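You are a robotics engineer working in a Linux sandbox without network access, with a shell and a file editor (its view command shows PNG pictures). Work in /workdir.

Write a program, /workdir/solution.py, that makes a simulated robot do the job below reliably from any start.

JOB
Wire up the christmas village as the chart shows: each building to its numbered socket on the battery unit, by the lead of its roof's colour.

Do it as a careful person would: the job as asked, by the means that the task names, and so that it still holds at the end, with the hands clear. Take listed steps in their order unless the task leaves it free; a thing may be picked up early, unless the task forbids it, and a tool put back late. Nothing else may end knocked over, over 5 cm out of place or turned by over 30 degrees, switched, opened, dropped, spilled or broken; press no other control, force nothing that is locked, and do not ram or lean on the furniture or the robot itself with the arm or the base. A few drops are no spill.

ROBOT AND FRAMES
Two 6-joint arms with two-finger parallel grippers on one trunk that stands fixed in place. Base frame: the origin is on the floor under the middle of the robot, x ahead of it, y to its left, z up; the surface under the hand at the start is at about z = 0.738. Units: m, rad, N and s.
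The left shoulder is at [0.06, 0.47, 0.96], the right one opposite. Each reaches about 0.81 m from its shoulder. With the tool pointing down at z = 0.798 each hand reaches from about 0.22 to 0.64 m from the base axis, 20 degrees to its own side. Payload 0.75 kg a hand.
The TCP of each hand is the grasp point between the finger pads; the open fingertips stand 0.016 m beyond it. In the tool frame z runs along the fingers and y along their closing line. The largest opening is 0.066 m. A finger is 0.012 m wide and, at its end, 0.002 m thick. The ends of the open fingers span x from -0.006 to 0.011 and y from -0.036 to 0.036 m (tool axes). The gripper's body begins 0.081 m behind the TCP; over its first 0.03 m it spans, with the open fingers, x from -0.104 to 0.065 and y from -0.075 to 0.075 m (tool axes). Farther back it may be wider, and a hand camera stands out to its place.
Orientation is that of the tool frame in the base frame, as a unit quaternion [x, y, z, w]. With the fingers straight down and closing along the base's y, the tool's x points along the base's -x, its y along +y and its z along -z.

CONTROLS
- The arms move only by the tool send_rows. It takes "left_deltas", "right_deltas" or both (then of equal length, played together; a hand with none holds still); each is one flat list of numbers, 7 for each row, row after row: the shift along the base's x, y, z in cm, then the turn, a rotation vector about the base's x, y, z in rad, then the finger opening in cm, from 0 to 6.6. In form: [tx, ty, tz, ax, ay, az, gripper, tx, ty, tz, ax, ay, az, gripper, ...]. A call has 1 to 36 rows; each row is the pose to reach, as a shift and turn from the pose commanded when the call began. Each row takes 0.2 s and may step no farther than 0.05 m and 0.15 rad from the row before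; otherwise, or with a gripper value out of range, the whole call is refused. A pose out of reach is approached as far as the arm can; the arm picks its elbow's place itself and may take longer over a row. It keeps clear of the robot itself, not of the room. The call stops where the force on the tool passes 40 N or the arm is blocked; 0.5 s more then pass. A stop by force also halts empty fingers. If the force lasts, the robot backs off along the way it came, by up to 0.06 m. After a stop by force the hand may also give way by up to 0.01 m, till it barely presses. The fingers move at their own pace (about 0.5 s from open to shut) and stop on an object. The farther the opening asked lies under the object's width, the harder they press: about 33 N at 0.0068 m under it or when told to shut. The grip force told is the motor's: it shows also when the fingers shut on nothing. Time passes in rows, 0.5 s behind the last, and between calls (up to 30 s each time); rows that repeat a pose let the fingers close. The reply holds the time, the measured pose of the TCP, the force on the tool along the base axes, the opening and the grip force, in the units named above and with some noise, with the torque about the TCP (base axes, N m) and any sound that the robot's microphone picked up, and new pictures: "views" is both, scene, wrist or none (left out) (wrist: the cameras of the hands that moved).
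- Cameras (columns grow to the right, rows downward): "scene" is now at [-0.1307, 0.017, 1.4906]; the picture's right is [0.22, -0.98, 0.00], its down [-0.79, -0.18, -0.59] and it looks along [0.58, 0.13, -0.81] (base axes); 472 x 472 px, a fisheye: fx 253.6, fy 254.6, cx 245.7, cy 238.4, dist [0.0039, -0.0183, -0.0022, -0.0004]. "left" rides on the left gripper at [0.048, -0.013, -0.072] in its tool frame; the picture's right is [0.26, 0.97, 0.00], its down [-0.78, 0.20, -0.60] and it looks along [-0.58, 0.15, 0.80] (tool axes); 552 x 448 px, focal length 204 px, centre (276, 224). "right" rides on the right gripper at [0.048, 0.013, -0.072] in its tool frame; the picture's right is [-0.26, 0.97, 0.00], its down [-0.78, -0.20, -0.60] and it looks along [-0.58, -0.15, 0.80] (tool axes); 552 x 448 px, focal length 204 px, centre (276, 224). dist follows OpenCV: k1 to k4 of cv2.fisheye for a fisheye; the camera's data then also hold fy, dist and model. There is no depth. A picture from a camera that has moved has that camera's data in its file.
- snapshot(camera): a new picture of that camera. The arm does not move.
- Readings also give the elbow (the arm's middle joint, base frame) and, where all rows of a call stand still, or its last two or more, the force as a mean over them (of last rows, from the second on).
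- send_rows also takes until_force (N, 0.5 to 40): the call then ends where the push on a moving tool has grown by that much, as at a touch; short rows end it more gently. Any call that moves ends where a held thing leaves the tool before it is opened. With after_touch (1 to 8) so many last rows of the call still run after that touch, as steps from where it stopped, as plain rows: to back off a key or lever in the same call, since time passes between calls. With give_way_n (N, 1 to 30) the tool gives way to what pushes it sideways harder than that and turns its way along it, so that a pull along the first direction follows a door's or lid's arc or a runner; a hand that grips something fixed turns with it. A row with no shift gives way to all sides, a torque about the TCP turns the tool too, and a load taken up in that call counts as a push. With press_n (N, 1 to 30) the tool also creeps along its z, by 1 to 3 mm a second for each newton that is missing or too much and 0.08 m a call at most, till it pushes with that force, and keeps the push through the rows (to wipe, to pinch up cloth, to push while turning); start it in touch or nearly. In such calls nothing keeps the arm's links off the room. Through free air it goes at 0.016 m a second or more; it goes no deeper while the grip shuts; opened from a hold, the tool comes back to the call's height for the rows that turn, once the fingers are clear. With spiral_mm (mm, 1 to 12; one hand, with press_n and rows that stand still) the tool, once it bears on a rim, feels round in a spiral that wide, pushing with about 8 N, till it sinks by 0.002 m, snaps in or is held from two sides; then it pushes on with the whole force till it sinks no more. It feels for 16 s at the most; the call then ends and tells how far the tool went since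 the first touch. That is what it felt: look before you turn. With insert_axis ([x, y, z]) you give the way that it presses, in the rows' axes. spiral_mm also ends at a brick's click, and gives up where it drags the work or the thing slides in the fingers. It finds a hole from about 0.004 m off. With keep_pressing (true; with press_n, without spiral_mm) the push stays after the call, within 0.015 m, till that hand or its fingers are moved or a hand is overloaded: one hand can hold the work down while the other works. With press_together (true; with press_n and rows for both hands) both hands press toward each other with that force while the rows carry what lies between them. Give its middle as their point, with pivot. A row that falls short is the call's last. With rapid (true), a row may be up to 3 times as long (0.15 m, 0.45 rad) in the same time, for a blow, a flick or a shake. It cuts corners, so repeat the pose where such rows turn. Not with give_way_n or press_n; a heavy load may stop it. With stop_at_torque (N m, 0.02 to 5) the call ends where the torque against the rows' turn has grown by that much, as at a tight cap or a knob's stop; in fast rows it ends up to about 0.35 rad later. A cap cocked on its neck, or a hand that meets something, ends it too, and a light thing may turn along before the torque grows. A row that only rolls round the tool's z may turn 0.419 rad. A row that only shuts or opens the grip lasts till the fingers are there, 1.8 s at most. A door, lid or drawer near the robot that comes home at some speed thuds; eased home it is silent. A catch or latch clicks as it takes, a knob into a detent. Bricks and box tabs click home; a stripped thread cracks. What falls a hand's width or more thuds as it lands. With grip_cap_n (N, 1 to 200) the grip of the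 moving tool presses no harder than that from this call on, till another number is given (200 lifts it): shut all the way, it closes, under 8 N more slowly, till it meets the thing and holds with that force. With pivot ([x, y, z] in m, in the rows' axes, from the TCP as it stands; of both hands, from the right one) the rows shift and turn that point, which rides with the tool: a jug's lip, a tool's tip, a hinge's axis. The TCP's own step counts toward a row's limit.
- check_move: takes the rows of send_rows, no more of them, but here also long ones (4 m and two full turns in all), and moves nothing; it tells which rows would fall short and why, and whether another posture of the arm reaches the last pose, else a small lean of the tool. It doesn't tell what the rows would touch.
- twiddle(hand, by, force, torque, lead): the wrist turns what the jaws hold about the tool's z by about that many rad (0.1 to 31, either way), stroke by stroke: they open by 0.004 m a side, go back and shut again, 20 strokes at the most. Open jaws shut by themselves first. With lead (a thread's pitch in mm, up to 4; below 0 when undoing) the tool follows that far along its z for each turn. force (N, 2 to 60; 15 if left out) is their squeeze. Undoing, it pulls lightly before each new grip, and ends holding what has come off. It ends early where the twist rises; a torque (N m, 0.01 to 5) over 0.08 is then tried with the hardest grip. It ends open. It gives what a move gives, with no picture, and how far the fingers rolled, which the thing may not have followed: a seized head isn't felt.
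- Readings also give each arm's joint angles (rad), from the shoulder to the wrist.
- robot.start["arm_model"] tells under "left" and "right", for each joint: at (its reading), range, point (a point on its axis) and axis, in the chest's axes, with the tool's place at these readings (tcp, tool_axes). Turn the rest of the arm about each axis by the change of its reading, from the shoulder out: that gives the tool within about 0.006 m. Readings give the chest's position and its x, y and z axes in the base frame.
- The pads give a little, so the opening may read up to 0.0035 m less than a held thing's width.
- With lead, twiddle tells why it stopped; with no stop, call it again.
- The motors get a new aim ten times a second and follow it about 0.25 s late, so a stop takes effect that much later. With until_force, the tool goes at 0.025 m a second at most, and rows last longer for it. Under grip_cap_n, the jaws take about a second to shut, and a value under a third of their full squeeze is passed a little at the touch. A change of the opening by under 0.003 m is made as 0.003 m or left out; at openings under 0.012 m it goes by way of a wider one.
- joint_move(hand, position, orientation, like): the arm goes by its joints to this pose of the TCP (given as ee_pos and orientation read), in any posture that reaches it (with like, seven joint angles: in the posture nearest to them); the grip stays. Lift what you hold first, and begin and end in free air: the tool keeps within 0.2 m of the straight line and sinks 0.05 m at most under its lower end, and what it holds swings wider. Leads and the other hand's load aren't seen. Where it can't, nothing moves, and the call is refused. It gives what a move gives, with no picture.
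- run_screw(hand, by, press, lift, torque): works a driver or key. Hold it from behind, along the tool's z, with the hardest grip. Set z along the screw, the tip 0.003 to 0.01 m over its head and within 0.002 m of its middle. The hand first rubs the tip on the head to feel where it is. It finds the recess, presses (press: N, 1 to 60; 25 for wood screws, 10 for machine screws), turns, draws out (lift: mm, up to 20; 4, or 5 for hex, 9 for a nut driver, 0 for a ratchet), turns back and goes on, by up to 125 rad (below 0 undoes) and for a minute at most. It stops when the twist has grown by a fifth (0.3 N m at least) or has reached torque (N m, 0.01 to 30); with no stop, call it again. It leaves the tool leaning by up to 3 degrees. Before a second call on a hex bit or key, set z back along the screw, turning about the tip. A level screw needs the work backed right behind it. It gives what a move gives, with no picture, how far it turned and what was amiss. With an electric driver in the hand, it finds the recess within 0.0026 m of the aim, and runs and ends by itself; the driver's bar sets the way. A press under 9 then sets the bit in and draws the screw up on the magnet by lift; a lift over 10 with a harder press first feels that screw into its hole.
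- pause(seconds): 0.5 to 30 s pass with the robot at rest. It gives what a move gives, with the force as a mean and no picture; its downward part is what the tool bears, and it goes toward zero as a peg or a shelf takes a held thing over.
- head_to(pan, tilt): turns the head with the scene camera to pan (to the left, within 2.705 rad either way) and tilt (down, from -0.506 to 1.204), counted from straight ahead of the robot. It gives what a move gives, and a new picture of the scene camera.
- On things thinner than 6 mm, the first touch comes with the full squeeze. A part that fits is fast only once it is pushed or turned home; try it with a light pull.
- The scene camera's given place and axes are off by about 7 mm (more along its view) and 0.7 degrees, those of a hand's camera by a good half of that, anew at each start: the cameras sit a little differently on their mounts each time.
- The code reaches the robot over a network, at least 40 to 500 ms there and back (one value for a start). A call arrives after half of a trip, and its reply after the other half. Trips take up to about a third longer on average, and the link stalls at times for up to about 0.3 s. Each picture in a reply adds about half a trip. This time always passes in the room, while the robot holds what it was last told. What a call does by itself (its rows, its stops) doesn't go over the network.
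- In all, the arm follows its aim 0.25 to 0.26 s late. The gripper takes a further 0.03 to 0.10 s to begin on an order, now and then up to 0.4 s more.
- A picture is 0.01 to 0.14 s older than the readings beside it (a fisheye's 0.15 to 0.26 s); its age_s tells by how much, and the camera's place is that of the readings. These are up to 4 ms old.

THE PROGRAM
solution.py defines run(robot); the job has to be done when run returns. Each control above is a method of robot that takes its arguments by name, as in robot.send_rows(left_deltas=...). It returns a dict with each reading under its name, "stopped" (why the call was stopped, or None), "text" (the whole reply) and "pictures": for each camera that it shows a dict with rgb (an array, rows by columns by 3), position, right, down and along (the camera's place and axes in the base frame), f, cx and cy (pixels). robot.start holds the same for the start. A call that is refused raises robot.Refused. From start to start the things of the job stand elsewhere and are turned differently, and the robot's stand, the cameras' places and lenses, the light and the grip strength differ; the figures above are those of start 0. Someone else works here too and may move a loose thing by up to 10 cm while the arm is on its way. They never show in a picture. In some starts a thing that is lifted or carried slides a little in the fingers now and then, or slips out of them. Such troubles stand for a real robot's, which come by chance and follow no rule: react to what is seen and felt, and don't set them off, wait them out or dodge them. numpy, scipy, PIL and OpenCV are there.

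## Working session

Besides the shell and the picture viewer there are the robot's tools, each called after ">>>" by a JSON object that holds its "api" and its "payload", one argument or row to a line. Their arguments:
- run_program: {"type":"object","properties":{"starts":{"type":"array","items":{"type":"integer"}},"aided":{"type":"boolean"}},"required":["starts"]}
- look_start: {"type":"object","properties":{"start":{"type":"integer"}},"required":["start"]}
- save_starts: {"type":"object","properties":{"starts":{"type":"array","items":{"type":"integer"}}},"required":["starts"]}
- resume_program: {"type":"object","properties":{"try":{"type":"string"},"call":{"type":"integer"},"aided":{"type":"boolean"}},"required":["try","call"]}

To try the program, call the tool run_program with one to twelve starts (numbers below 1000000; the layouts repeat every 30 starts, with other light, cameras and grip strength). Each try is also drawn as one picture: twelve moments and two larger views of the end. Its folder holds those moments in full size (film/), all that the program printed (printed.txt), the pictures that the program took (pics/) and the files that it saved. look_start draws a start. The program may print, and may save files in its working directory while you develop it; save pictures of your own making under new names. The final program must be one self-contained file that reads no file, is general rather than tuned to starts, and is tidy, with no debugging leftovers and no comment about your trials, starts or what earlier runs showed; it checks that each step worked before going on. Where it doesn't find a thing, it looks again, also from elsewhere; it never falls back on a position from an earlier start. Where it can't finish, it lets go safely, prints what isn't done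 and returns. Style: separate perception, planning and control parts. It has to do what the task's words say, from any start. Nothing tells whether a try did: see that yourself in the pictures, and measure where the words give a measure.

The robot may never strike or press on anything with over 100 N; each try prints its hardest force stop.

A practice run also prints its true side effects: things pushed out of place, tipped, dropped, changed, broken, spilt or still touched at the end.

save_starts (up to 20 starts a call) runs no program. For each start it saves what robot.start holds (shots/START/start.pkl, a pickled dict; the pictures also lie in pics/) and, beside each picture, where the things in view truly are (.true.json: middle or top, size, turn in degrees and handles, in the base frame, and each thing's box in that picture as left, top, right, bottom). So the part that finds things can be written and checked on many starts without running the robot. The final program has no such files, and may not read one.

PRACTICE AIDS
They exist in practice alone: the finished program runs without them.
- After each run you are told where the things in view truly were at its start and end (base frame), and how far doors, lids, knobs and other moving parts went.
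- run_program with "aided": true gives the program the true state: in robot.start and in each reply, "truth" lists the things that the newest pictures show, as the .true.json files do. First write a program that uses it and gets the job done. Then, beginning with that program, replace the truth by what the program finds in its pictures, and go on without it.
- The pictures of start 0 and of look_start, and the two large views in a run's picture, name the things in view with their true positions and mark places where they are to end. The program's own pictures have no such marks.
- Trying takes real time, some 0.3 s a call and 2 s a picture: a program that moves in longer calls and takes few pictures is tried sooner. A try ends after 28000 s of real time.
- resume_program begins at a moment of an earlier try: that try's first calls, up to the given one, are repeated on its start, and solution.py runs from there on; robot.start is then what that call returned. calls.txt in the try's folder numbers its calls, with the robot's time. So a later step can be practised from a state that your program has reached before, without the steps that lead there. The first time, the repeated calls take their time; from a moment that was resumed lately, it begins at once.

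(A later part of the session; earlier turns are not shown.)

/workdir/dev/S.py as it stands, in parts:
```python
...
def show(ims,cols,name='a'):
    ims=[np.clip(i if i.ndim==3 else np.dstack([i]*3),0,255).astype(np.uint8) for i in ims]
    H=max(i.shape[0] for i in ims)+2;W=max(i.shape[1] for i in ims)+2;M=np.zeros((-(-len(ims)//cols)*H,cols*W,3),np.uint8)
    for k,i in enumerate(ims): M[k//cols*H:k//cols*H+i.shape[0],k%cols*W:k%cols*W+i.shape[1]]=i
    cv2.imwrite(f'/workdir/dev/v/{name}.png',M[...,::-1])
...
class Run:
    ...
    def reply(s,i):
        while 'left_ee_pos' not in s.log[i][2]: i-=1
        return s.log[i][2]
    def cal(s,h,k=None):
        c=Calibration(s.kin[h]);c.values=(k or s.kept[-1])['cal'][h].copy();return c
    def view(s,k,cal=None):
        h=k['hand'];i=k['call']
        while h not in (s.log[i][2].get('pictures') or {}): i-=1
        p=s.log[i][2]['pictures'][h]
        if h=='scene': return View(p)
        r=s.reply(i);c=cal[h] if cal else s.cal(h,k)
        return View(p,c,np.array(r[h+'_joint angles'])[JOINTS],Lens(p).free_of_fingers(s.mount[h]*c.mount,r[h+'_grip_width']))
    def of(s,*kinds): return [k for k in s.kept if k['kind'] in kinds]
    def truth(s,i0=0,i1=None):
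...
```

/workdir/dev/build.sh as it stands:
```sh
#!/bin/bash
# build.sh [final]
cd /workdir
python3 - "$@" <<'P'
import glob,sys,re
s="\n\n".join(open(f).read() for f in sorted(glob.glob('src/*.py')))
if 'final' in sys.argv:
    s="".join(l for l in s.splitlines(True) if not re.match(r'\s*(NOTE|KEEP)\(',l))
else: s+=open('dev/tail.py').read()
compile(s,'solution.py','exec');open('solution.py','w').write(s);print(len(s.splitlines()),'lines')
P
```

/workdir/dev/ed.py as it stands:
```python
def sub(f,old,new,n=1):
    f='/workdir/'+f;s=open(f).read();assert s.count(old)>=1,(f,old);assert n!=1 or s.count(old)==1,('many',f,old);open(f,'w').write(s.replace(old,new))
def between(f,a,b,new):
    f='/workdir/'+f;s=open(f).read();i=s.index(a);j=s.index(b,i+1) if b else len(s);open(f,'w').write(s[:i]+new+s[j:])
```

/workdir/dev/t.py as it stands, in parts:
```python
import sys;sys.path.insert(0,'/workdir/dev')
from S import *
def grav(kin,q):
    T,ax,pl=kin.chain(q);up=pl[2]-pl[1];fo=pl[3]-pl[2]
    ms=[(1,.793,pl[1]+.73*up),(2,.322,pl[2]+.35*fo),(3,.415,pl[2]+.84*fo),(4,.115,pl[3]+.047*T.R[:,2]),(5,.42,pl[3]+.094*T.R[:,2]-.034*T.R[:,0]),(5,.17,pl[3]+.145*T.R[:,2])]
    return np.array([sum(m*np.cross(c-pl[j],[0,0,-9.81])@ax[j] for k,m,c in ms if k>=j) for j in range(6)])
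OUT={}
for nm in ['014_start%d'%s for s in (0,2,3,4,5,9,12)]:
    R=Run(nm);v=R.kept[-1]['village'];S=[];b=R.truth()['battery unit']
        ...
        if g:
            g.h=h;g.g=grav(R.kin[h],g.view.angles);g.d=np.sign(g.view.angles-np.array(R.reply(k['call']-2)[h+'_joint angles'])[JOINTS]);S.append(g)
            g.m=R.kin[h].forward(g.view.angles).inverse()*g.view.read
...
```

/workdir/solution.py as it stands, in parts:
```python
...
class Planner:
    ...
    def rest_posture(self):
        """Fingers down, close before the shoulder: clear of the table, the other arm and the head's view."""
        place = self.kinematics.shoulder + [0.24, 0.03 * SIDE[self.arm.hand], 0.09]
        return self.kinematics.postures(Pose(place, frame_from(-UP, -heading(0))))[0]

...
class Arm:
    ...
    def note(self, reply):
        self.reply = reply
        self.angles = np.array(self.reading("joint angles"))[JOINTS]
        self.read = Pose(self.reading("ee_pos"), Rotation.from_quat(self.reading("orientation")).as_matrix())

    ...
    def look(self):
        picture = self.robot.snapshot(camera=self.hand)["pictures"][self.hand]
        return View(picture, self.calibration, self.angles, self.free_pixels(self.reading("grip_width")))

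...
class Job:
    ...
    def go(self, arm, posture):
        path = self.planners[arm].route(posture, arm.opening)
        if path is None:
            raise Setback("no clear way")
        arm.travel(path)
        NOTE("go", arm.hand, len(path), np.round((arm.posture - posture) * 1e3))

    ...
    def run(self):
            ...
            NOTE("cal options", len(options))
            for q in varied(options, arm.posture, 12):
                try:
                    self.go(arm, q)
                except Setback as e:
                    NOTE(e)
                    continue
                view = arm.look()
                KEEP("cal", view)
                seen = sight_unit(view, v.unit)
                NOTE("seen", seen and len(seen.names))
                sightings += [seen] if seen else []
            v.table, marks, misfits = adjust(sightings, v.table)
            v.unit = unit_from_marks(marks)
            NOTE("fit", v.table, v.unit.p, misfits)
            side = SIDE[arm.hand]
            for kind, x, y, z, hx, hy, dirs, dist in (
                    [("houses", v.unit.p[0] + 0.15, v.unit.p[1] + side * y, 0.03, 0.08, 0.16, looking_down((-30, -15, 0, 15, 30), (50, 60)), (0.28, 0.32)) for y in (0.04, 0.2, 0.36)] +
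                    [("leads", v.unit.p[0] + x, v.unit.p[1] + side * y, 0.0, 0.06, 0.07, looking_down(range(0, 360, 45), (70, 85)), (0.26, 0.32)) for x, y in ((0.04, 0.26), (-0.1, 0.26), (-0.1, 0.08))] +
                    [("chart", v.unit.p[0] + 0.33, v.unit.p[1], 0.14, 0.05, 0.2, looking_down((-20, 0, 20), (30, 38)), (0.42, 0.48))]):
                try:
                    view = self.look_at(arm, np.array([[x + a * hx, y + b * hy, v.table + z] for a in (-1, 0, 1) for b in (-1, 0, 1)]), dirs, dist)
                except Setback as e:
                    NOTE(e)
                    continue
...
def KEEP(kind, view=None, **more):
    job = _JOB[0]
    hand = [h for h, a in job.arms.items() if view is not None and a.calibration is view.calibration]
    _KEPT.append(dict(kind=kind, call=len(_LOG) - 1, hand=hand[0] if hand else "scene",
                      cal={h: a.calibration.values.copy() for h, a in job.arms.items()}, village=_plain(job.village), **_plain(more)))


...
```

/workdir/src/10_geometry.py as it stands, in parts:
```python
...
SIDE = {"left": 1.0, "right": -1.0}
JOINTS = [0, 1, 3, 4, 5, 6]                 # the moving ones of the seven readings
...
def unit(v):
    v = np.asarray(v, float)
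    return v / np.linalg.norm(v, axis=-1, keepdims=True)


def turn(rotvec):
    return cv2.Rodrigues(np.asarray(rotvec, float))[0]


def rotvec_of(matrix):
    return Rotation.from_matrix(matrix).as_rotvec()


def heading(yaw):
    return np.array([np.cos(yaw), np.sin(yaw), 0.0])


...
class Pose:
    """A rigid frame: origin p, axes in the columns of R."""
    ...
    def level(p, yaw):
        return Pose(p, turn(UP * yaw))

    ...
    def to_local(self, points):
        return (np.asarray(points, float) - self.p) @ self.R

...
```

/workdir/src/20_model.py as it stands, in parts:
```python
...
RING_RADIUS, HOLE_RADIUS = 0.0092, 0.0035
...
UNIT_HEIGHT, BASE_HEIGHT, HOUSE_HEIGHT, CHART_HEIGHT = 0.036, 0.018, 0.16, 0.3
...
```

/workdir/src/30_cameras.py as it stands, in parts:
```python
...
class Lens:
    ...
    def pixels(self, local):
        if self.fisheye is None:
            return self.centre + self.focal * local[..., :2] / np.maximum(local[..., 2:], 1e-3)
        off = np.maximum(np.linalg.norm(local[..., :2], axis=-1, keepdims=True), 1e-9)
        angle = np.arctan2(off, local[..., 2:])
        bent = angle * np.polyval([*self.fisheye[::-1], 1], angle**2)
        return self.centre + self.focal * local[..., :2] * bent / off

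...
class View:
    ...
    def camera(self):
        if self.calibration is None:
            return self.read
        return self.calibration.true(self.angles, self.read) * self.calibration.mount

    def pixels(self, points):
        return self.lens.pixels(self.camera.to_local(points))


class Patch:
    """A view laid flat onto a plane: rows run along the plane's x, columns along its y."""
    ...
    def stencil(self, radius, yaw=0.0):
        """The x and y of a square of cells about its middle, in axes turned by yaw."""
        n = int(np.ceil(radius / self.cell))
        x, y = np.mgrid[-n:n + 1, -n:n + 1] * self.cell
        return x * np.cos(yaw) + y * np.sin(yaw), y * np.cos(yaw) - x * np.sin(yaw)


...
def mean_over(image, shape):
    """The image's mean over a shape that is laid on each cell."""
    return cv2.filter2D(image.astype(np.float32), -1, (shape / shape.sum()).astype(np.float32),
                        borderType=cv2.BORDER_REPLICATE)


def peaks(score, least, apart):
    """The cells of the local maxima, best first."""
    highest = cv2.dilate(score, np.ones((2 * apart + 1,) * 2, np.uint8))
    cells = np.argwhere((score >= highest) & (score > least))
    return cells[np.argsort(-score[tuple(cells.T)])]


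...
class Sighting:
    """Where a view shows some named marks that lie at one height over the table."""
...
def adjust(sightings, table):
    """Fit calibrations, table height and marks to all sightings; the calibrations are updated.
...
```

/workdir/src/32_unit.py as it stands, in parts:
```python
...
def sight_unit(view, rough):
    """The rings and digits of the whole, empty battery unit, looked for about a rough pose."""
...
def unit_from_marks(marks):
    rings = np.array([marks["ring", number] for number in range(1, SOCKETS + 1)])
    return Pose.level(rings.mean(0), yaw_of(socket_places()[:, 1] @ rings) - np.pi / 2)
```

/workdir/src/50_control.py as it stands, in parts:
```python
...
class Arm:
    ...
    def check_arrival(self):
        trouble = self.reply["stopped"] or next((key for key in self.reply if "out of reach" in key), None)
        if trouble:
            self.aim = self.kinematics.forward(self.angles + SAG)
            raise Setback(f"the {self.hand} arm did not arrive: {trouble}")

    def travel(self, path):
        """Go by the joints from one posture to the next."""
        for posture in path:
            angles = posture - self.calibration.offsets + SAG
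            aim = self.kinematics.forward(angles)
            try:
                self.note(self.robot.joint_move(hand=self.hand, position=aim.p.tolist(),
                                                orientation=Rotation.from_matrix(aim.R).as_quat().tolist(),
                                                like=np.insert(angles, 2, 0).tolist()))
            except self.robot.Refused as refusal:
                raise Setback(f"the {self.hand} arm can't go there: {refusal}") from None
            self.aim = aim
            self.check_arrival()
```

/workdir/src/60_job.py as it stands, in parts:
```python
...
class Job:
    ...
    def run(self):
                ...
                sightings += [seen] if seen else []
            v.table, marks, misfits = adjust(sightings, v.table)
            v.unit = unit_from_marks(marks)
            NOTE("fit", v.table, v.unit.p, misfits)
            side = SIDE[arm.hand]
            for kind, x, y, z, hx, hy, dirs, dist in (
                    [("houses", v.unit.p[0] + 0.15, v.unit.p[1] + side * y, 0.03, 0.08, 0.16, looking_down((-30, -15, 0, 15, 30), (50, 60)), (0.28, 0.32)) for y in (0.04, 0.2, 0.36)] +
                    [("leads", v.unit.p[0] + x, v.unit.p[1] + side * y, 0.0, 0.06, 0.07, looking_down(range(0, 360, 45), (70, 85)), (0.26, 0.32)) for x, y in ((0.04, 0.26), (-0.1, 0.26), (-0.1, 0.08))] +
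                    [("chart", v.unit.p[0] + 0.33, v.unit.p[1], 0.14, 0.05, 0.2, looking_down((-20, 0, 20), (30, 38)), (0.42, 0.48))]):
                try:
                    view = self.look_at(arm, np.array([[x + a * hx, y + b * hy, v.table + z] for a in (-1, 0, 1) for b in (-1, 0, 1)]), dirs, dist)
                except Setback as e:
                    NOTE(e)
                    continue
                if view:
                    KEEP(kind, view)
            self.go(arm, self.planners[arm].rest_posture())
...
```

```bash
cd /workdir; cat > dev/t2.py <<'E'
import sys;sys.path.insert(0,'/workdir/dev')
from S import *
exec(open('dev/t.py').read().split('OUT={}')[0].split('import *')[1])
np.set_printoptions(precision=1,linewidth=220)
for nm in ['014_start%d'%s for s in (5,)]:
    R=Run(nm);v=R.kept[-1]['village'];S=[];cal={h:R.cal(h) for h in SIDE};X=[]
    for k in R.of('cal'):
        h=k['hand'];g=sight_unit(R.view(k,cal),v.unit)
        if g: S.append(g);g.k=k
    t,m,mf=adjust(S,v.table)
    t,m,_=adjust([g for g,e in zip(S,mf) if e<1],v.table)
    for g in S[12:]:
        h=g.k['hand'];P=np.array([m[n] for n in g.names]);c=cal[h];v0=c.values.copy()
        def f(x): c.values=v0+np.r_[x*.001,np.zeros(6)];return np.r_[(g.view.pixels(P)-g.pixels).ravel(),x*.03]
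        e0=f(np.zeros(6))[:-6].reshape(-1,2);s=least_squares(f,np.zeros(6));c.values=v0
        print(e0.mean(0),s.x,s.fun[:-6].std().round(2),'q',np.degrees(g.view.angles).round().astype(int),'dq',np.degrees(g.view.angles-np.array(R.reply(g.k['call']-2)[h+'_joint angles'])[JOINTS]).round().astype(int),'g',(100*grav(R.kin[h],g.view.angles)[3:]).astype(int))
E
python3 dev/t2.py
```

```text
[-0.2 -2.4] [-1.6 -2.   2.4  1.4  6.8 -7.1] 0.2 q [ 34  12 114  61  26 -29] dq [ 41  34   0  61 -62 -22] g [-16  15   8]
[-0.   2.1] [-1.8 -0.9  0.5 -1.8  2.4  2.2] 0.08 q [  54   21   83  168  -50 -138] dq [  3   9 -30  54 -39 -55] g [ 18 -37   1]
[-0.1  0.5] [-0.1 -0.5  0.8  1.6  0.6 -3.2] 0.07 q [ 64  45  41 162 -87  73] dq [ 10  25 -43  -7 -37 211] g [ 8 -4  0]
[0.1 0. ] [ 1.3  1.6 -1.6  1.4 -2.6  2.7] 0.08 q [ 74  18 119  93 -36 137] dq [ 10 -27  78 -68  51  64] g [21 20 -3]
[ 0.2 -0.2] [-0.8  1.2 -0.2  3.8 -1.8 -1.9] 0.18 q [  32   13  119 -102  -26  163] dq [-18  -1 -14 -97   5  13] g [-13   1  10]
[-0.   0.2] [-0.6 -2.1  1.6  1.  -0.1 -3.1] 0.07 q [  39   20   88 -155  -52   39] dq [   7    7  -31  -53  -26 -124] g [-32 -10  -7]
[-0.   0.1] [ 0.4  0.1  0.9 -0.8  1.   0.1] 0.08 q [  39   55   31 -164  -87 -132] dq [   0   35  -56   -9  -35 -171] g [ -8 -16   3]
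[ 0.1 -0.7] [-0.7 -1.3  0.9 -0.7 -0.1 -3.1] 0.05 q [  55   30   64   -4   69 -114] dq [  9   8 -37  82  78   8] g [-8 13 -3]
[ 1.9 -3. ] [-5.3  0.1 -2.1  2.5  0.1 -0.2] 0.09 q [  46    9  133  -32  -16 -139] dq [ -9 -21  69 -28 -85 -25] g [-7 42 -3]
[0.3 2.9] [ 4.8 -0.5  4.1 -0.2 -0.  -0.6] 0.06 q [ 74  17 120 -86  36 -43] dq [ 16   7  -5 -24  26  45] g [ 21 -20  -3]
[-0.2  0.1] [ 2.1  1.3 -0.1 -3.4  2.3  1.1] 0.07 q [ 74  28  83 -47  62  99] dq [ -1  11 -37  39  26 142] g [50 -2  1]
[-1.6  1.9] [-0.3  0.8  1.5 -4.7 -0.1 -0.6] 0.08 q [39 55 32 16 86 48] dq [-35  27 -52  63  25 -51] g [-8 17  3]
```

```bash
cd /workdir; dev/build.sh; python3 - <<'E'
s=open('/workdir/solution.py').read()
s=s.replace('''                KEEP("cal", view)
''','''                KEEP("cal0", view)
                arm.note(self.robot.pause(seconds=0.5)); view = arm.look(); KEEP("cal1", view)
                arm.note(self.robot.pause(seconds=1.0)); view = arm.look(); KEEP("cal2", view)
''').replace("            side = SIDE[arm.hand]\n","            self.go(arm, self.planners[arm].rest_posture()); KEEP('end'); continue\n")
open('/workdir/solution.py','w').write(s)
E
```

```text
843 lines
```

>>> {"api": "run_program", "payload": {
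  "starts": [5],
  "aided": true
}}

```text
start 5: the program ran to its end; ended at 163 s after 164 calls; force stops 0; side effects: none; picture: runs/015_start5/film.png
truly, at the start (base frame, m): red lead middle [0.359, 0.335, 0.749]; red plug middle [0.294, 0.189, 0.752], turned 169.0 degrees; red plug middle [0.335, 0.177, 0.752], turned 164.0 degrees; blue lead middle [0.292, 0.226, 0.748]; blue plug middle [0.301, 0.083, 0.752], turned -170.0 degrees; blue plug middle [0.339, 0.09, 0.752], turned -170.0 degrees; yellow lead middle [0.449, 0.351, 0.748]; yellow plug middle [0.461, 0.208, 0.752], turned -168.0 degrees; yellow plug middle [0.498, 0.215, 0.752], turned -168.0 degrees; green lead middle [0.382, -0.359, 0.748]; green plug middle [0.333, -0.223, 0.752], turned 13.0 degrees; green plug middle [0.369, -0.216, 0.752], turned 13.0 degrees; orange lead middle [0.446, -0.34, 0.748]; orange plug middle [0.417, -0.199, 0.752], turned 3.0 degrees; orange plug middle [0.454, -0.196, 0.752], turned 3.0 degrees; purple lead middle [0.558, -0.335, 0.748]
truly, at the end (base frame, m): red lead middle [0.359, 0.335, 0.749]; blue lead middle [0.292, 0.226, 0.748]; yellow lead middle [0.449, 0.351, 0.748]; yellow plug middle [0.498, 0.215, 0.752], turned -168.0 degrees; green lead middle [0.382, -0.359, 0.748]; green plug middle [0.333, -0.223, 0.752], turned 13.0 degrees; green plug middle [0.369, -0.216, 0.752], turned 13.0 degrees; orange lead middle [0.446, -0.34, 0.748]; orange plug middle [0.417, -0.199, 0.752], turned 3.0 degrees; orange plug middle [0.454, -0.196, 0.752], turned 3.0 degrees; purple lead middle [0.558, -0.335, 0.748]; purple plug middle [0.499, -0.187, 0.752], turned 15.0 degrees; purple plug middle [0.536, -0.177, 0.752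], turned 15.0 degrees; model bakery middle [0.602, 0.376, 0.801], turned -92.0 degrees
```

```bash
cd /workdir; cat > dev/t2.py <<'E'
import sys;sys.path.insert(0,'/workdir/dev')
from S import *
np.set_printoptions(precision=1,linewidth=220)
R=Run('015_start5');v=R.kept[-1]['village'];b=R.truth()['battery unit']
for kind in('cal0','cal1','cal2'):
    S=[];cal={h:R.cal(h) for h in SIDE};X=[]
    for k,k2 in zip(R.of(kind),R.of('cal2')):
        g=sight_unit(R.view(k,cal),v.unit)
        if g: S.append(g);X.append(np.linalg.norm(rotvec_of(g.view.read.R@R.view(k2).read.R.T))*1e3)
    t,m,mf=adjust(S,v.table);print(mf,'\n',np.array(X),unit_from_marks(m).to_local(b['centre'])*1e3)
E
python3 dev/t2.py
```

```text
[0.5 0.8 0.4 0.2 0.2 0.3 0.5 0.4 0.3 0.7 0.1 0.5 0.7 0.2 0.2 0.8 0.6 0.8 0.4 0.3 0.2 0.3 0.4 0.3] 
 [ 6.2  1.5  2.4  0.1  0.8  1.5  0.6  1.   0.8  2.4  2.   0.7  2.7  2.3  0.3  3.5  0.5  1.   1.2  0.2 10.5  2.5  0.7  0.8] [  0.6   0.2 -18.5]
[0.1 0.2 0.2 0.2 0.2 0.1 0.2 0.1 0.2 0.2 0.3 0.1 0.2 0.2 0.1 0.1 0.1 0.1 0.2 0.2 0.1 0.1 0.1 0.1] 
 [0. 0. 0. 0. 0. 0. 0. 0. 0. 0. 0. 0. 0. 0. 0. 0. 0. 0. 0. 0. 0. 0. 0. 0.] [  0.5   0.1 -18. ]
[0.1 0.2 0.2 0.2 0.2 0.1 0.2 0.1 0.2 0.2 0.3 0.1 0.2 0.2 0.1 0.1 0.1 0.1 0.2 0.2 0.1 0.1 0.1 0.1] 
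 [0. 0. 0. 0. 0. 0. 0. 0. 0. 0. 0. 0. 0. 0. 0. 0. 0. 0. 0. 0. 0. 0. 0. 0.] [  0.5   0.1 -18. ]
```

```bash
cd /workdir; cat > src/33_buildings.py <<'E'
# ----------------------------------------------------------------------------
# Perception: the buildings and the chart
# ----------------------------------------------------------------------------

def find_holes(patch):
    """The places of small, round, dark holes in something white, the clearest first."""
    x, y = patch.stencil(0.009)
    radius, bearing = np.hypot(x, y), np.arctan2(y, x)
    pale, bright = patch.rgb.min(-1), patch.rgb.max(-1)
    rim = (radius > HOLE_RADIUS + 0.002) & (radius < 0.008)
    sectors = np.array([mean_over(pale, rim & (np.cos(bearing - a) > 0.9)) for a in np.arange(8) * np.pi / 4])
    score = (sectors.min(0) - mean_over(bright, radius < HOLE_RADIUS - 0.0013)) / (mean_over(bright, rim) + 25)
    return patch.place(peaks(score * (mean_over(patch.seen, rim) > 0.99), 0.15, int(0.012 / patch.cell)))


def dark_middle(view, place):
    """The middle of the hole that lies about this place."""
    for _ in range(2):
        patch = Patch(view, Pose(place), 0.006, 0.006, 0.0002)
        grey, radius = patch.rgb.mean(-1), np.linalg.norm(patch.points - place, axis=-1)
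        light, dark = np.median(grey[(radius > 0.0055) & (radius < 0.0075)]), np.percentile(grey, 5)
        weight = np.clip((light - grey) / max(light - dark, 1) - 0.3, 0, 0.3) * (radius < 0.0055) + 1e-9
        place = np.tensordot(weight / weight.sum(), patch.points, 2)
    return place


def base_yaw(view, hole):
    """The turn of a building, from the edges of the part of its base that lies before the house."""
    patch = Patch(view, Pose(hole), 0.08, 0.08, 0.001)
    pale = cv2.GaussianBlur(cv2.morphologyEx(patch.rgb.min(-1), cv2.MORPH_CLOSE,
                                             cv2.getStructuringElement(cv2.MORPH_ELLIPSE, (9, 9))), (0, 0), 1.5)
    slopes = np.dstack(np.gradient(pale)) * patch.seen[..., None]

    def outline(yaw):
        x, y, _ = np.moveaxis(Pose.level(hole, yaw).to_local(patch.points), -1, 0)
        along, across = slopes @ heading(yaw)[:2], slopes @ heading(yaw + np.pi / 2)[:2]
        edges = [(along, -x, abs(y) < 0.04, 0.026), (-across, y, abs(x + 0.003) < 0.024, 0.044),
                 (across, -y, abs(x + 0.003) < 0.024, 0.044)]
        return sum(np.convolve(np.histogram(out[part], 24, (least, least + 0.024), weights=rise[part])[0],
                               [1, 2, 1]).max() for rise, out, part, least in edges)

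    return max(np.radians(np.arange(-44, 45, 2)), key=outline)
E
cat > dev/t2.py <<'E'
import sys;sys.path.insert(0,'/workdir/dev')
from S import *
ims=[]
for nm in sorted(glob.glob('runs/01[34]_*')):
    R=Run(nm);v=R.kept[-1]['village'];cal={h:R.cal(h) for h in SIDE};C=[]
    for k in R.of('houses'):
        w=R.view(k,cal);c=w.camera.p
        for p in find_holes(Patch(w,Pose([v.unit.p[0]+.13,c[1],v.table+BASE_HEIGHT]),.17,.3,.001)):
            p=dark_middle(w,p);y=base_yaw(w,p)
            for g in C:
                if np.linalg.norm(g[0][0]-p)<.015: g.append((p,y,w));break
            else: C.append([(p,y,w)])
    C.sort(key=lambda g:-g[0][0][1])
    print(nm[9:],*[f"{len(g)}:({g[0][0][0]:.2f},{g[0][0][1]:.2f}) {np.ptp([a[0] for a in g],axis=0).max()*1e3:.1f} {np.degrees(np.median([a[1] for a in g])):.0f}±{np.degrees(np.ptp([a[1] for a in g])):.0f}|" for g in C])
    if nm[-2:] in('t2','t9'):
        for j in(0,1):
          for g in C[:6]:
            p,y,w=min(g,key=lambda a:abs(Pose.level(a[0],a[1]).to_local(a[2].camera.p)[1]));F=Pose.level(p,y)
            ims.append(Patch(w,F,.06,.07,.0005).rgb[::-1,::-1] if j==0 else Patch(w,F*Pose([.04,0,.06],turn([0,-np.pi/4,0])),.06,.07,.0005).rgb[::-1,::-1])
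show(ims,6)
E
python3 dev/t2.py
```

```text
start1 2:(0.52,0.26) 0.5 -4±0| 4:(0.52,0.09) 1.0 -5±2| 1:(0.37,-0.01) 0.0 0±0| 1:(0.38,-0.05) 0.0 6±0| 4:(0.52,-0.08) 1.1 -6±2| 1:(0.38,-0.09) 0.0 10±0| 1:(0.39,-0.14) 0.0 22±0| 1:(0.40,-0.19) 0.0 4±0| 4:(0.51,-0.21) 1.0 2±2| 4:(0.50,-0.33) 1.3 0±0| 2:(0.50,-0.49) 0.4 16±0|
start0 2:(0.61,0.40) 0.3 22±0| 1:(0.59,0.36) 0.0 -44±0| 3:(0.58,0.26) 0.8 -4±0| 3:(0.54,0.13) 1.0 0±2| 3:(0.55,-0.04) 1.4 16±0| 4:(0.55,-0.17) 2.6 -1±2| 2:(0.54,-0.32) 1.2 4±0|
start10 2:(0.56,0.45) 4.5 -1±2| 3:(0.58,0.30) 4.4 0±2| 1:(0.42,0.18) 0.0 2±0| 4:(0.57,0.18) 5.3 -4±0| 1:(0.42,0.16) 0.0 0±0| 1:(0.43,0.14) 0.0 0±0| 1:(0.43,0.12) 0.0 -16±0| 1:(0.44,0.10) 0.0 20±0| 1:(0.40,0.09) 0.0 14±0| 2:(0.45,0.05) 6.3 13±18| 4:(0.58,0.01) 5.8 0±2| 1:(0.46,0.01) 0.0 24±0| 1:(0.42,0.00) 0.0 -44±0| 1:(0.47,-0.04) 0.0 16±0| 4:(0.55,-0.13) 5.5 -10±0| 3:(0.60,-0.29) 6.5 -10±2|
start11 2:(0.58,0.35) 1.0 14±0| 4:(0.58,0.22) 2.3 -8±2| 2:(0.44,0.17) 4.0 22±44| 1:(0.43,0.12) 0.0 4±0| 4:(0.54,0.11) 2.2 -6±2| 1:(0.42,0.04) 0.0 -12±0| 1:(0.42,-0.00) 0.0 -16±0| 4:(0.52,-0.04) 2.4 14±2| 2:(0.41,-0.05) 3.3 12±28| 3:(0.51,-0.18) 2.5 -10±4| 2:(0.52,-0.31) 1.5 -14±0|
start12 2:(0.56,0.40) 0.8 -8±12| 3:(0.57,0.26) 2.1 0±2| 1:(0.49,0.10) 0.0 -8±0| 4:(0.59,0.09) 4.2 -4±2| 1:(0.49,0.07) 0.0 -12±0| 1:(0.49,0.06) 0.0 8±0| 2:(0.49,0.03) 6.3 -10±4| 2:(0.49,-0.01) 5.6 -7±6| 4:(0.59,-0.05) 6.2 5±6| 1:(0.48,-0.06) 0.0 -34±0| 4:(0.59,-0.17) 9.7 1±2| 3:(0.68,-0.32) 9.0 -12±2|
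start2 2:(0.57,0.44) 1.2 4±0| 2:(0.58,0.32) 1.0 9±2| 1:(0.49,0.17) 0.0 0±0| 3:(0.57,0.17) 5.7 6±0| 1:(0.48,0.13) 0.0 0±0| 1:(0.47,0.09) 0.0 -18±0| 1:(0.47,0.05) 0.0 -18±0| 3:(0.61,0.03) 5.3 16±0| 1:(0.46,0.00) 0.0 -18±0| 2:(0.45,-0.04) 4.3 18±48| 3:(0.61,-0.14) 3.3 8±2| 2:(0.63,-0.27) 2.2 -20±0|
start3 3:(0.66,0.32) 1.0 -12±2| 4:(0.61,0.18) 6.3 0±0| 1:(0.45,0.08) 0.0 -20±0| 4:(0.56,0.06) 4.4 -6±0| 1:(0.45,0.05) 0.0 -18±0| 1:(0.45,0.04) 0.0 0±0| 2:(0.44,0.01) 4.8 8±20| 2:(0.44,-0.03) 4.8 -13±10| 1:(0.43,-0.08) 0.0 -38±0| 4:(0.58,-0.08) 5.5 -2±2| 4:(0.58,-0.22) 4.8 -2±2| 2:(0.57,-0.38) 1.5 -8±0|
start4 2:(0.58,0.26) 1.1 8±0| 3:(0.56,0.13) 1.7 -8±2| 1:(0.42,0.02) 0.0 0±0| 1:(0.42,0.00) 0.0 -2±0| 4:(0.54,-0.03) 2.2 -9±2| 1:(0.43,-0.03) 0.0 0±0| 1:(0.42,-0.04) 0.0 18±0| 1:(0.43,-0.07) 0.0 0±0| 2:(0.44,-0.11) 5.5 9±18| 1:(0.44,-0.16) 0.0 0±0| 1:(0.40,-0.16) 0.0 -18±0| 3:(0.55,-0.18) 2.7 -14±2| 1:(0.41,-0.21) 0.0 -26±0| 4:(0.54,-0.34) 4.4 2±0| 2:(0.52,-0.45) 0.6 0±0|
start5 2:(0.56,0.38) 1.5 0±0| 3:(0.56,0.23) 1.1 10±4| 4:(0.57,0.10) 2.4 8±8| 1:(0.48,0.07) 0.0 -26±0| 2:(0.48,0.05) 6.5 -26±0| 1:(0.47,0.03) 0.0 -4±0| 2:(0.46,0.01) 6.2 -17±18| 2:(0.45,-0.03) 6.1 -14±16| 4:(0.60,-0.07) 4.3 13±8| 1:(0.44,-0.08) 0.0 -44±0| 4:(0.59,-0.21) 6.3 13±2| 3:(0.63,-0.36) 4.2 4±0|
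start6 2:(0.58,0.36) 1.4 -6±0| 4:(0.60,0.21) 1.3 -4±4| 2:(0.47,0.09) 10.6 12±64| 1:(0.46,0.08) 0.0 -12±0| 2:(0.46,0.05) 1.7 -16±4| 4:(0.60,0.05) 1.4 11±2| 1:(0.45,0.04) 0.0 -2±0| 3:(0.45,0.01) 6.7 -18±12| 3:(0.44,-0.03) 6.6 -10±10| 5:(0.60,-0.08) 2.1 -18±2| 1:(0.43,-0.08) 0.0 -40±0| 1:(0.42,-0.11) 0.0 42±0| 4:(0.58,-0.22) 1.1 0±0| 2:(0.54,-0.37) 0.5 -4±0|
start7 2:(0.66,0.29) 3.1 1±2| 4:(0.63,0.14) 2.5 -8±2| 2:(0.53,0.02) 12.9 -12±48| 4:(0.62,-0.01) 1.7 -2±4| 4:(0.51,-0.01) 19.4 -20±72| 3:(0.50,-0.05) 4.6 -16±22| 3:(0.48,-0.09) 4.3 -14±26| 2:(0.46,-0.14) 3.3 -4±16| 4:(0.63,-0.15) 2.0 -8±2| 4:(0.58,-0.29) 1.9 0±0| 2:(0.57,-0.45) 0.4 20±4|
start8 2:(0.56,0.33) 0.9 8±0| 4:(0.54,0.19) 5.7 8±0| 1:(0.42,0.09) 0.0 44±0| 5:(0.53,0.06) 6.8 0±2| 1:(0.41,0.05) 0.0 -18±0| 2:(0.41,0.03) 4.0 -17±2| 1:(0.41,0.01) 0.0 4±0| 2:(0.41,-0.01) 4.0 0±0| 4:(0.50,-0.05) 5.2 0±0| 3:(0.40,-0.06) 7.0 -8±12| 1:(0.39,-0.10) 0.0 -14±0| 1:(0.38,-0.13) 0.0 44±0| 1:(0.38,-0.15) 0.0 0±0| 4:(0.55,-0.23) 6.6 -14±0| 2:(0.54,-0.41) 3.2 5±2|
start9 2:(0.56,0.28) 1.4 22±0| 1:(0.52,0.27) 0.0 26±0| 1:(0.54,0.23) 0.0 -44±0| 4:(0.52,0.12) 2.6 0±2| 1:(0.38,0.03) 0.0 -4±0| 1:(0.38,0.02) 0.0 -2±0| 2:(0.39,-0.01) 4.0 1±2| 5:(0.49,-0.01) 2.1 -6±2| 1:(0.39,-0.02) 0.0 -28±0| 2:(0.39,-0.05) 3.9 0±4| 3:(0.40,-0.09) 4.8 12±18| 1:(0.37,-0.13) 0.0 44±0| 2:(0.40,-0.14) 3.2 0±0| 1:(0.36,-0.14) 0.0 18±0| 5:(0.55,-0.15) 1.2 -6±2| 1:(0.40,-0.17) 0.0 26±0| 1:(0.40,-0.18) 0.0 12±0| 2:(0.37,-0.19) 14.7 -10±24| 4:(0.54,-0.29) 1.3 -10±0| 2:(0.52,-0.44) 0.4 8±0|
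```

View /workdir/dev/v/a.png

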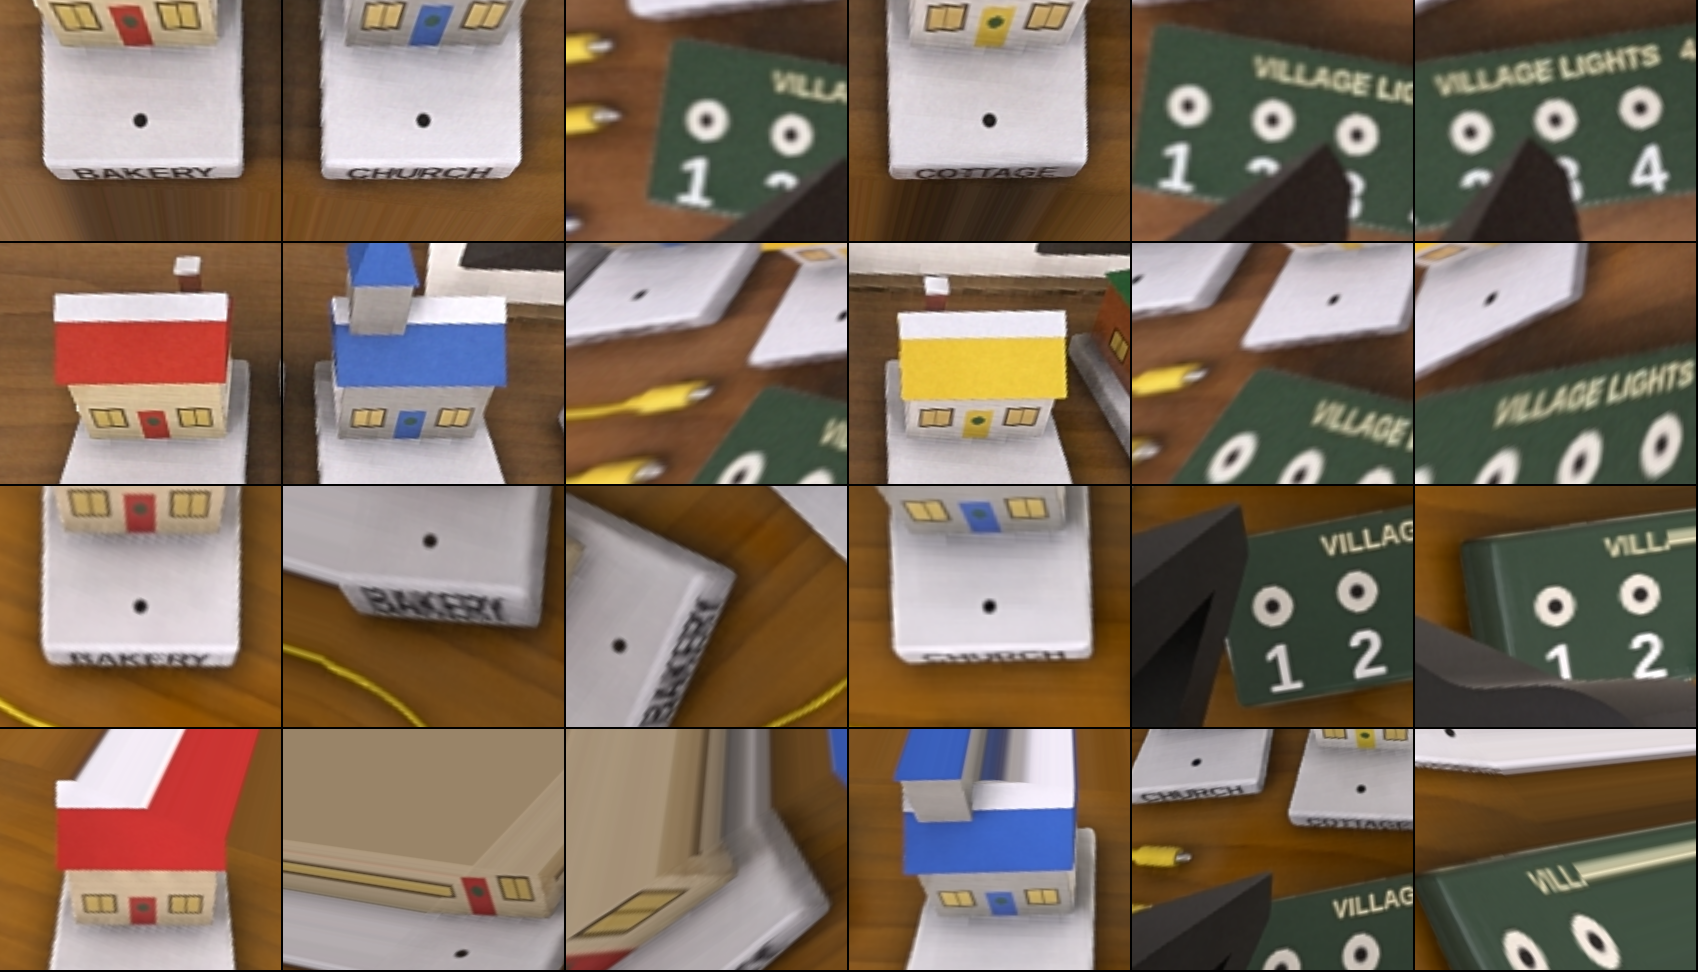

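```bash
cd /workdir; cat >> src/33_buildings.py <<'E'


@dataclass
class BuildingSeen:
    view: View
    frame: Pose
    white: np.ndarray
    roof: np.ndarray


def find_buildings(view, middle, half_x, half_y):
    """The buildings about a place on the bases' level: a hole in a white base, a roof behind it."""
    found = []
    for hole in find_holes(Patch(view, Pose(middle), half_x, half_y, 0.001)):
        around = Patch(view, Pose(hole), 0.014, 0.014, 0.001)
        white = np.median(around.rgb, (0, 1))
        plain = np.abs(around.rgb - white).max(-1) < 0.15 * white.max()
        if (plain & around.seen).mean() < 0.72 or white.min() < 0.55 * white.max():
            continue
        hole = dark_middle(view, hole)
        frame = Pose.level(hole, base_yaw(view, hole))
        slope = Patch(view, frame * Pose([0.044, 0, 0.064], turn([0, -np.pi / 4, 0])), 0.005, 0.034, 0.001)
        if slope.seen.mean() > 0.7:
            found.append(BuildingSeen(view, frame, white, np.median(slope.rgb[slope.seen], 0) / white))
    return found
E
cat > dev/t2.py <<'E'
import sys;sys.path.insert(0,'/workdir/dev')
from S import *
ims=[];RO=[];W=[]
for nm in sorted(glob.glob('runs/01[34]_*')):
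    R=Run(nm);v=R.kept[-1]['village'];cal={h:R.cal(h) for h in SIDE};C=[]
    for k in R.of('houses'):
        w=R.view(k,cal);c=w.camera.p
        for b in find_buildings(w,[v.unit.p[0]+.13,c[1],v.table+BASE_HEIGHT],.17,.3):
            b.h=k['hand']
            for g in C:
                if np.linalg.norm(g[0].frame.p-b.frame.p)<.015: g.append(b);break
            else: C.append([b])
    C.sort(key=lambda g:-g[0].frame.p[1])
    S=[g for k in R.of('cal') if (g:=sight_unit(R.view(k,cal),v.unit))];n=len(S)
    t,m,mf=adjust(S,v.table);S=[g for g,e in zip(S,mf) if e<.6];n=len(S)
    H=[Sighting(b.view,[i],BASE_HEIGHT,dark_middle(b.view,b.frame.p)[None]) for i,g in enumerate(C) for b in g]
    t,m,mf=adjust(S+H,v.table);T=R.truth();b=T.get('battery unit')
    print(nm[9:],[len(g) for g in C],np.percentile(mf[:n],[50,100]),np.percentile(mf[n:],[50,100]),b and unit_from_marks(m).to_local(b['centre'])*1e3,[np.median([b.white for g in C for b in g if b.h==h],0).astype(int) for h in SIDE])
    if len(C)==6: RO.append([[b.roof for b in g] for g in C])
    if nm[-2:] in('t2','t9','12','t7'):
        for k in R.of('chart'):
            x=np.mean([m[i] for i in range(6)],0);ims.append(Patch(R.view(k,cal),Pose(x+[.2,0,.14],turn([0,-np.pi/2,0])),.17,.3,.0013).rgb[::-1,::-1])
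for i in range(6):
    a=np.vstack([r[i] for r in RO]);hsv=cv2.cvtColor(a[None].astype(np.float32),cv2.COLOR_RGB2HSV)[0];hsv[:,0]=(hsv[:,0]+30)%360-30
    print(i,np.median(a,0),np.percentile(hsv,[0,5,50,95,100],axis=0).T.ravel())
show(ims,4)
E
python3 dev/t2.py
```

```text
start1 [2, 3, 4, 4, 3, 2] [0.16 0.42] [0.09 0.17] [ -3.44  -0.78 -17.53] [array([184, 171, 156]), array([203, 180, 148])]
start0 [2, 2, 3, 3, 4, 2] [0.24 0.62] [0.16 0.43] [-12.56   1.84 -15.11] [array([217, 218, 190]), array([167, 154, 144])]
start10 [2, 2, 3, 3, 4, 3] [0.28 0.6 ] [0.83 1.66] [ -2.31  -2.62 -16.8 ] [array([204, 200, 189]), array([169, 167, 151])]
start11 [2, 3, 4, 3, 3, 2] [0.16 0.32] [0.09 0.2 ] [ -3.12  -0.71 -15.72] [array([206, 204, 176]), array([206, 200, 181])]
start12 [2, 3, 3, 3, 4, 3] [0.29 0.52] [0.34 1.41] [-10.86  -4.48 -15.36] [array([252, 242, 217]), array([197, 191, 168])]
start2 [2, 2, 3, 3, 3, 1] [0.33 0.62] [0.75 2.13] [ -8.24  -2.53 -16.52] [array([213, 207, 212]), array([220, 213, 221])]
start3 [1, 3, 3, 4, 2] [0.24 0.58] [0.34 1.26] [ -3.38   2.67 -15.9 ] [array([205, 194, 170]), array([231, 240, 226])]
start4 [2, 3, 3, 3, 4, 2] [0.2  0.39] [0.28 0.79] [ -0.2    2.09 -19.96] [array([191, 169, 156]), array([165, 147, 132])]
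start5 [2, 3, 3, 3, 4, 3] [0.24 0.52] [0.6  1.45] [  2.05   1.25 -15.06] [array([247, 219, 198]), array([188, 166, 154])]
start6 [2, 3, 2, 2, 3, 2] [0.13 0.26] [0.11 0.45] None [array([242, 251, 239]), array([254, 248, 232])]
start7 [1, 2, 3, 3, 3, 2] [0.15 0.27] [0.22 0.88] None [array([215, 211, 209]), array([158, 167, 160])]
start8 [2, 3, 3, 4, 3, 2] [0.18 0.43] [0.32 0.71] [ -7.36   0.37 -18.28] [array([225, 213, 208]), array([171, 157, 147])]
start9 [2, 3, 3, 3, 3, 2] [0.18 0.37] [0.15 0.62] [  2.67   2.16 -15.67] [array([207, 198, 202]), array([196, 158, 140])]
0 [0.9  0.29 0.3 ] [-7.01 -6.61 -0.35  5.55  5.66  0.62  0.63  0.7   0.75  0.76  0.76  0.77  0.9   0.99  1.  ]
1 [0.35 0.52 0.88] [215.47 215.8  220.54 224.28 224.91   0.53   0.55   0.6    0.7    0.7    0.77   0.78   0.88   1.02   1.09]
2 [1.07 0.97 0.33] [45.97 46.17 50.28 60.04 64.84  0.48  0.51  0.7   0.79  0.82  0.97  0.99  1.07  1.2   1.24]
3 [0.37 0.71 0.41] [120.18 120.6  125.32 133.14 134.7    0.43   0.44   0.49   0.57   0.58   0.6    0.61   0.71   0.83   0.87]
4 [1.06 0.6  0.27] [19.52 21.29 25.72 30.13 30.59  0.55  0.58  0.74  0.83  0.88  0.9   0.97  1.06  1.19  1.2 ]
5 [0.44 0.28 0.48] [-25.72 273.11 289.27 325.5  329.76   0.3    0.34   0.44   0.52   0.52   0.37   0.39   0.48   0.66   0.74]
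```

View /workdir/dev/v/a.png

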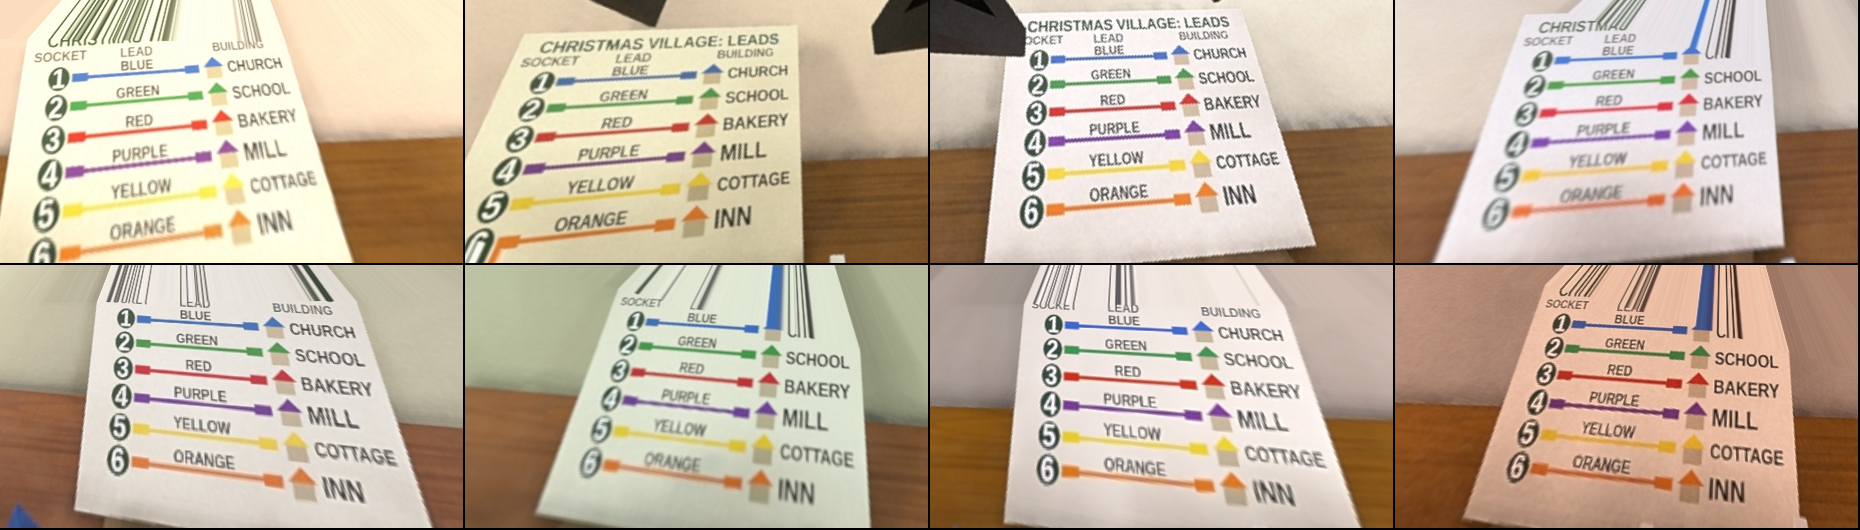

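```bash
cd /workdir; python3 - <<'E'
import sys;sys.path.insert(0,'/workdir/dev')
from ed import *
sub('src/50_control.py','''            self.aim = aim
            self.check_arrival()
''','''            self.aim = aim
            self.check_arrival()
        self.rest()

    def rest(self):
        self.note(self.robot.pause(seconds=0.5))
''')
sub('src/60_job.py','v.unit.p[1], 0.14, 0.05, 0.2,','v.unit.p[1], 0.18, 0.06, 0.2,')
E
dev/build.sh
```

```text
916 lines
```

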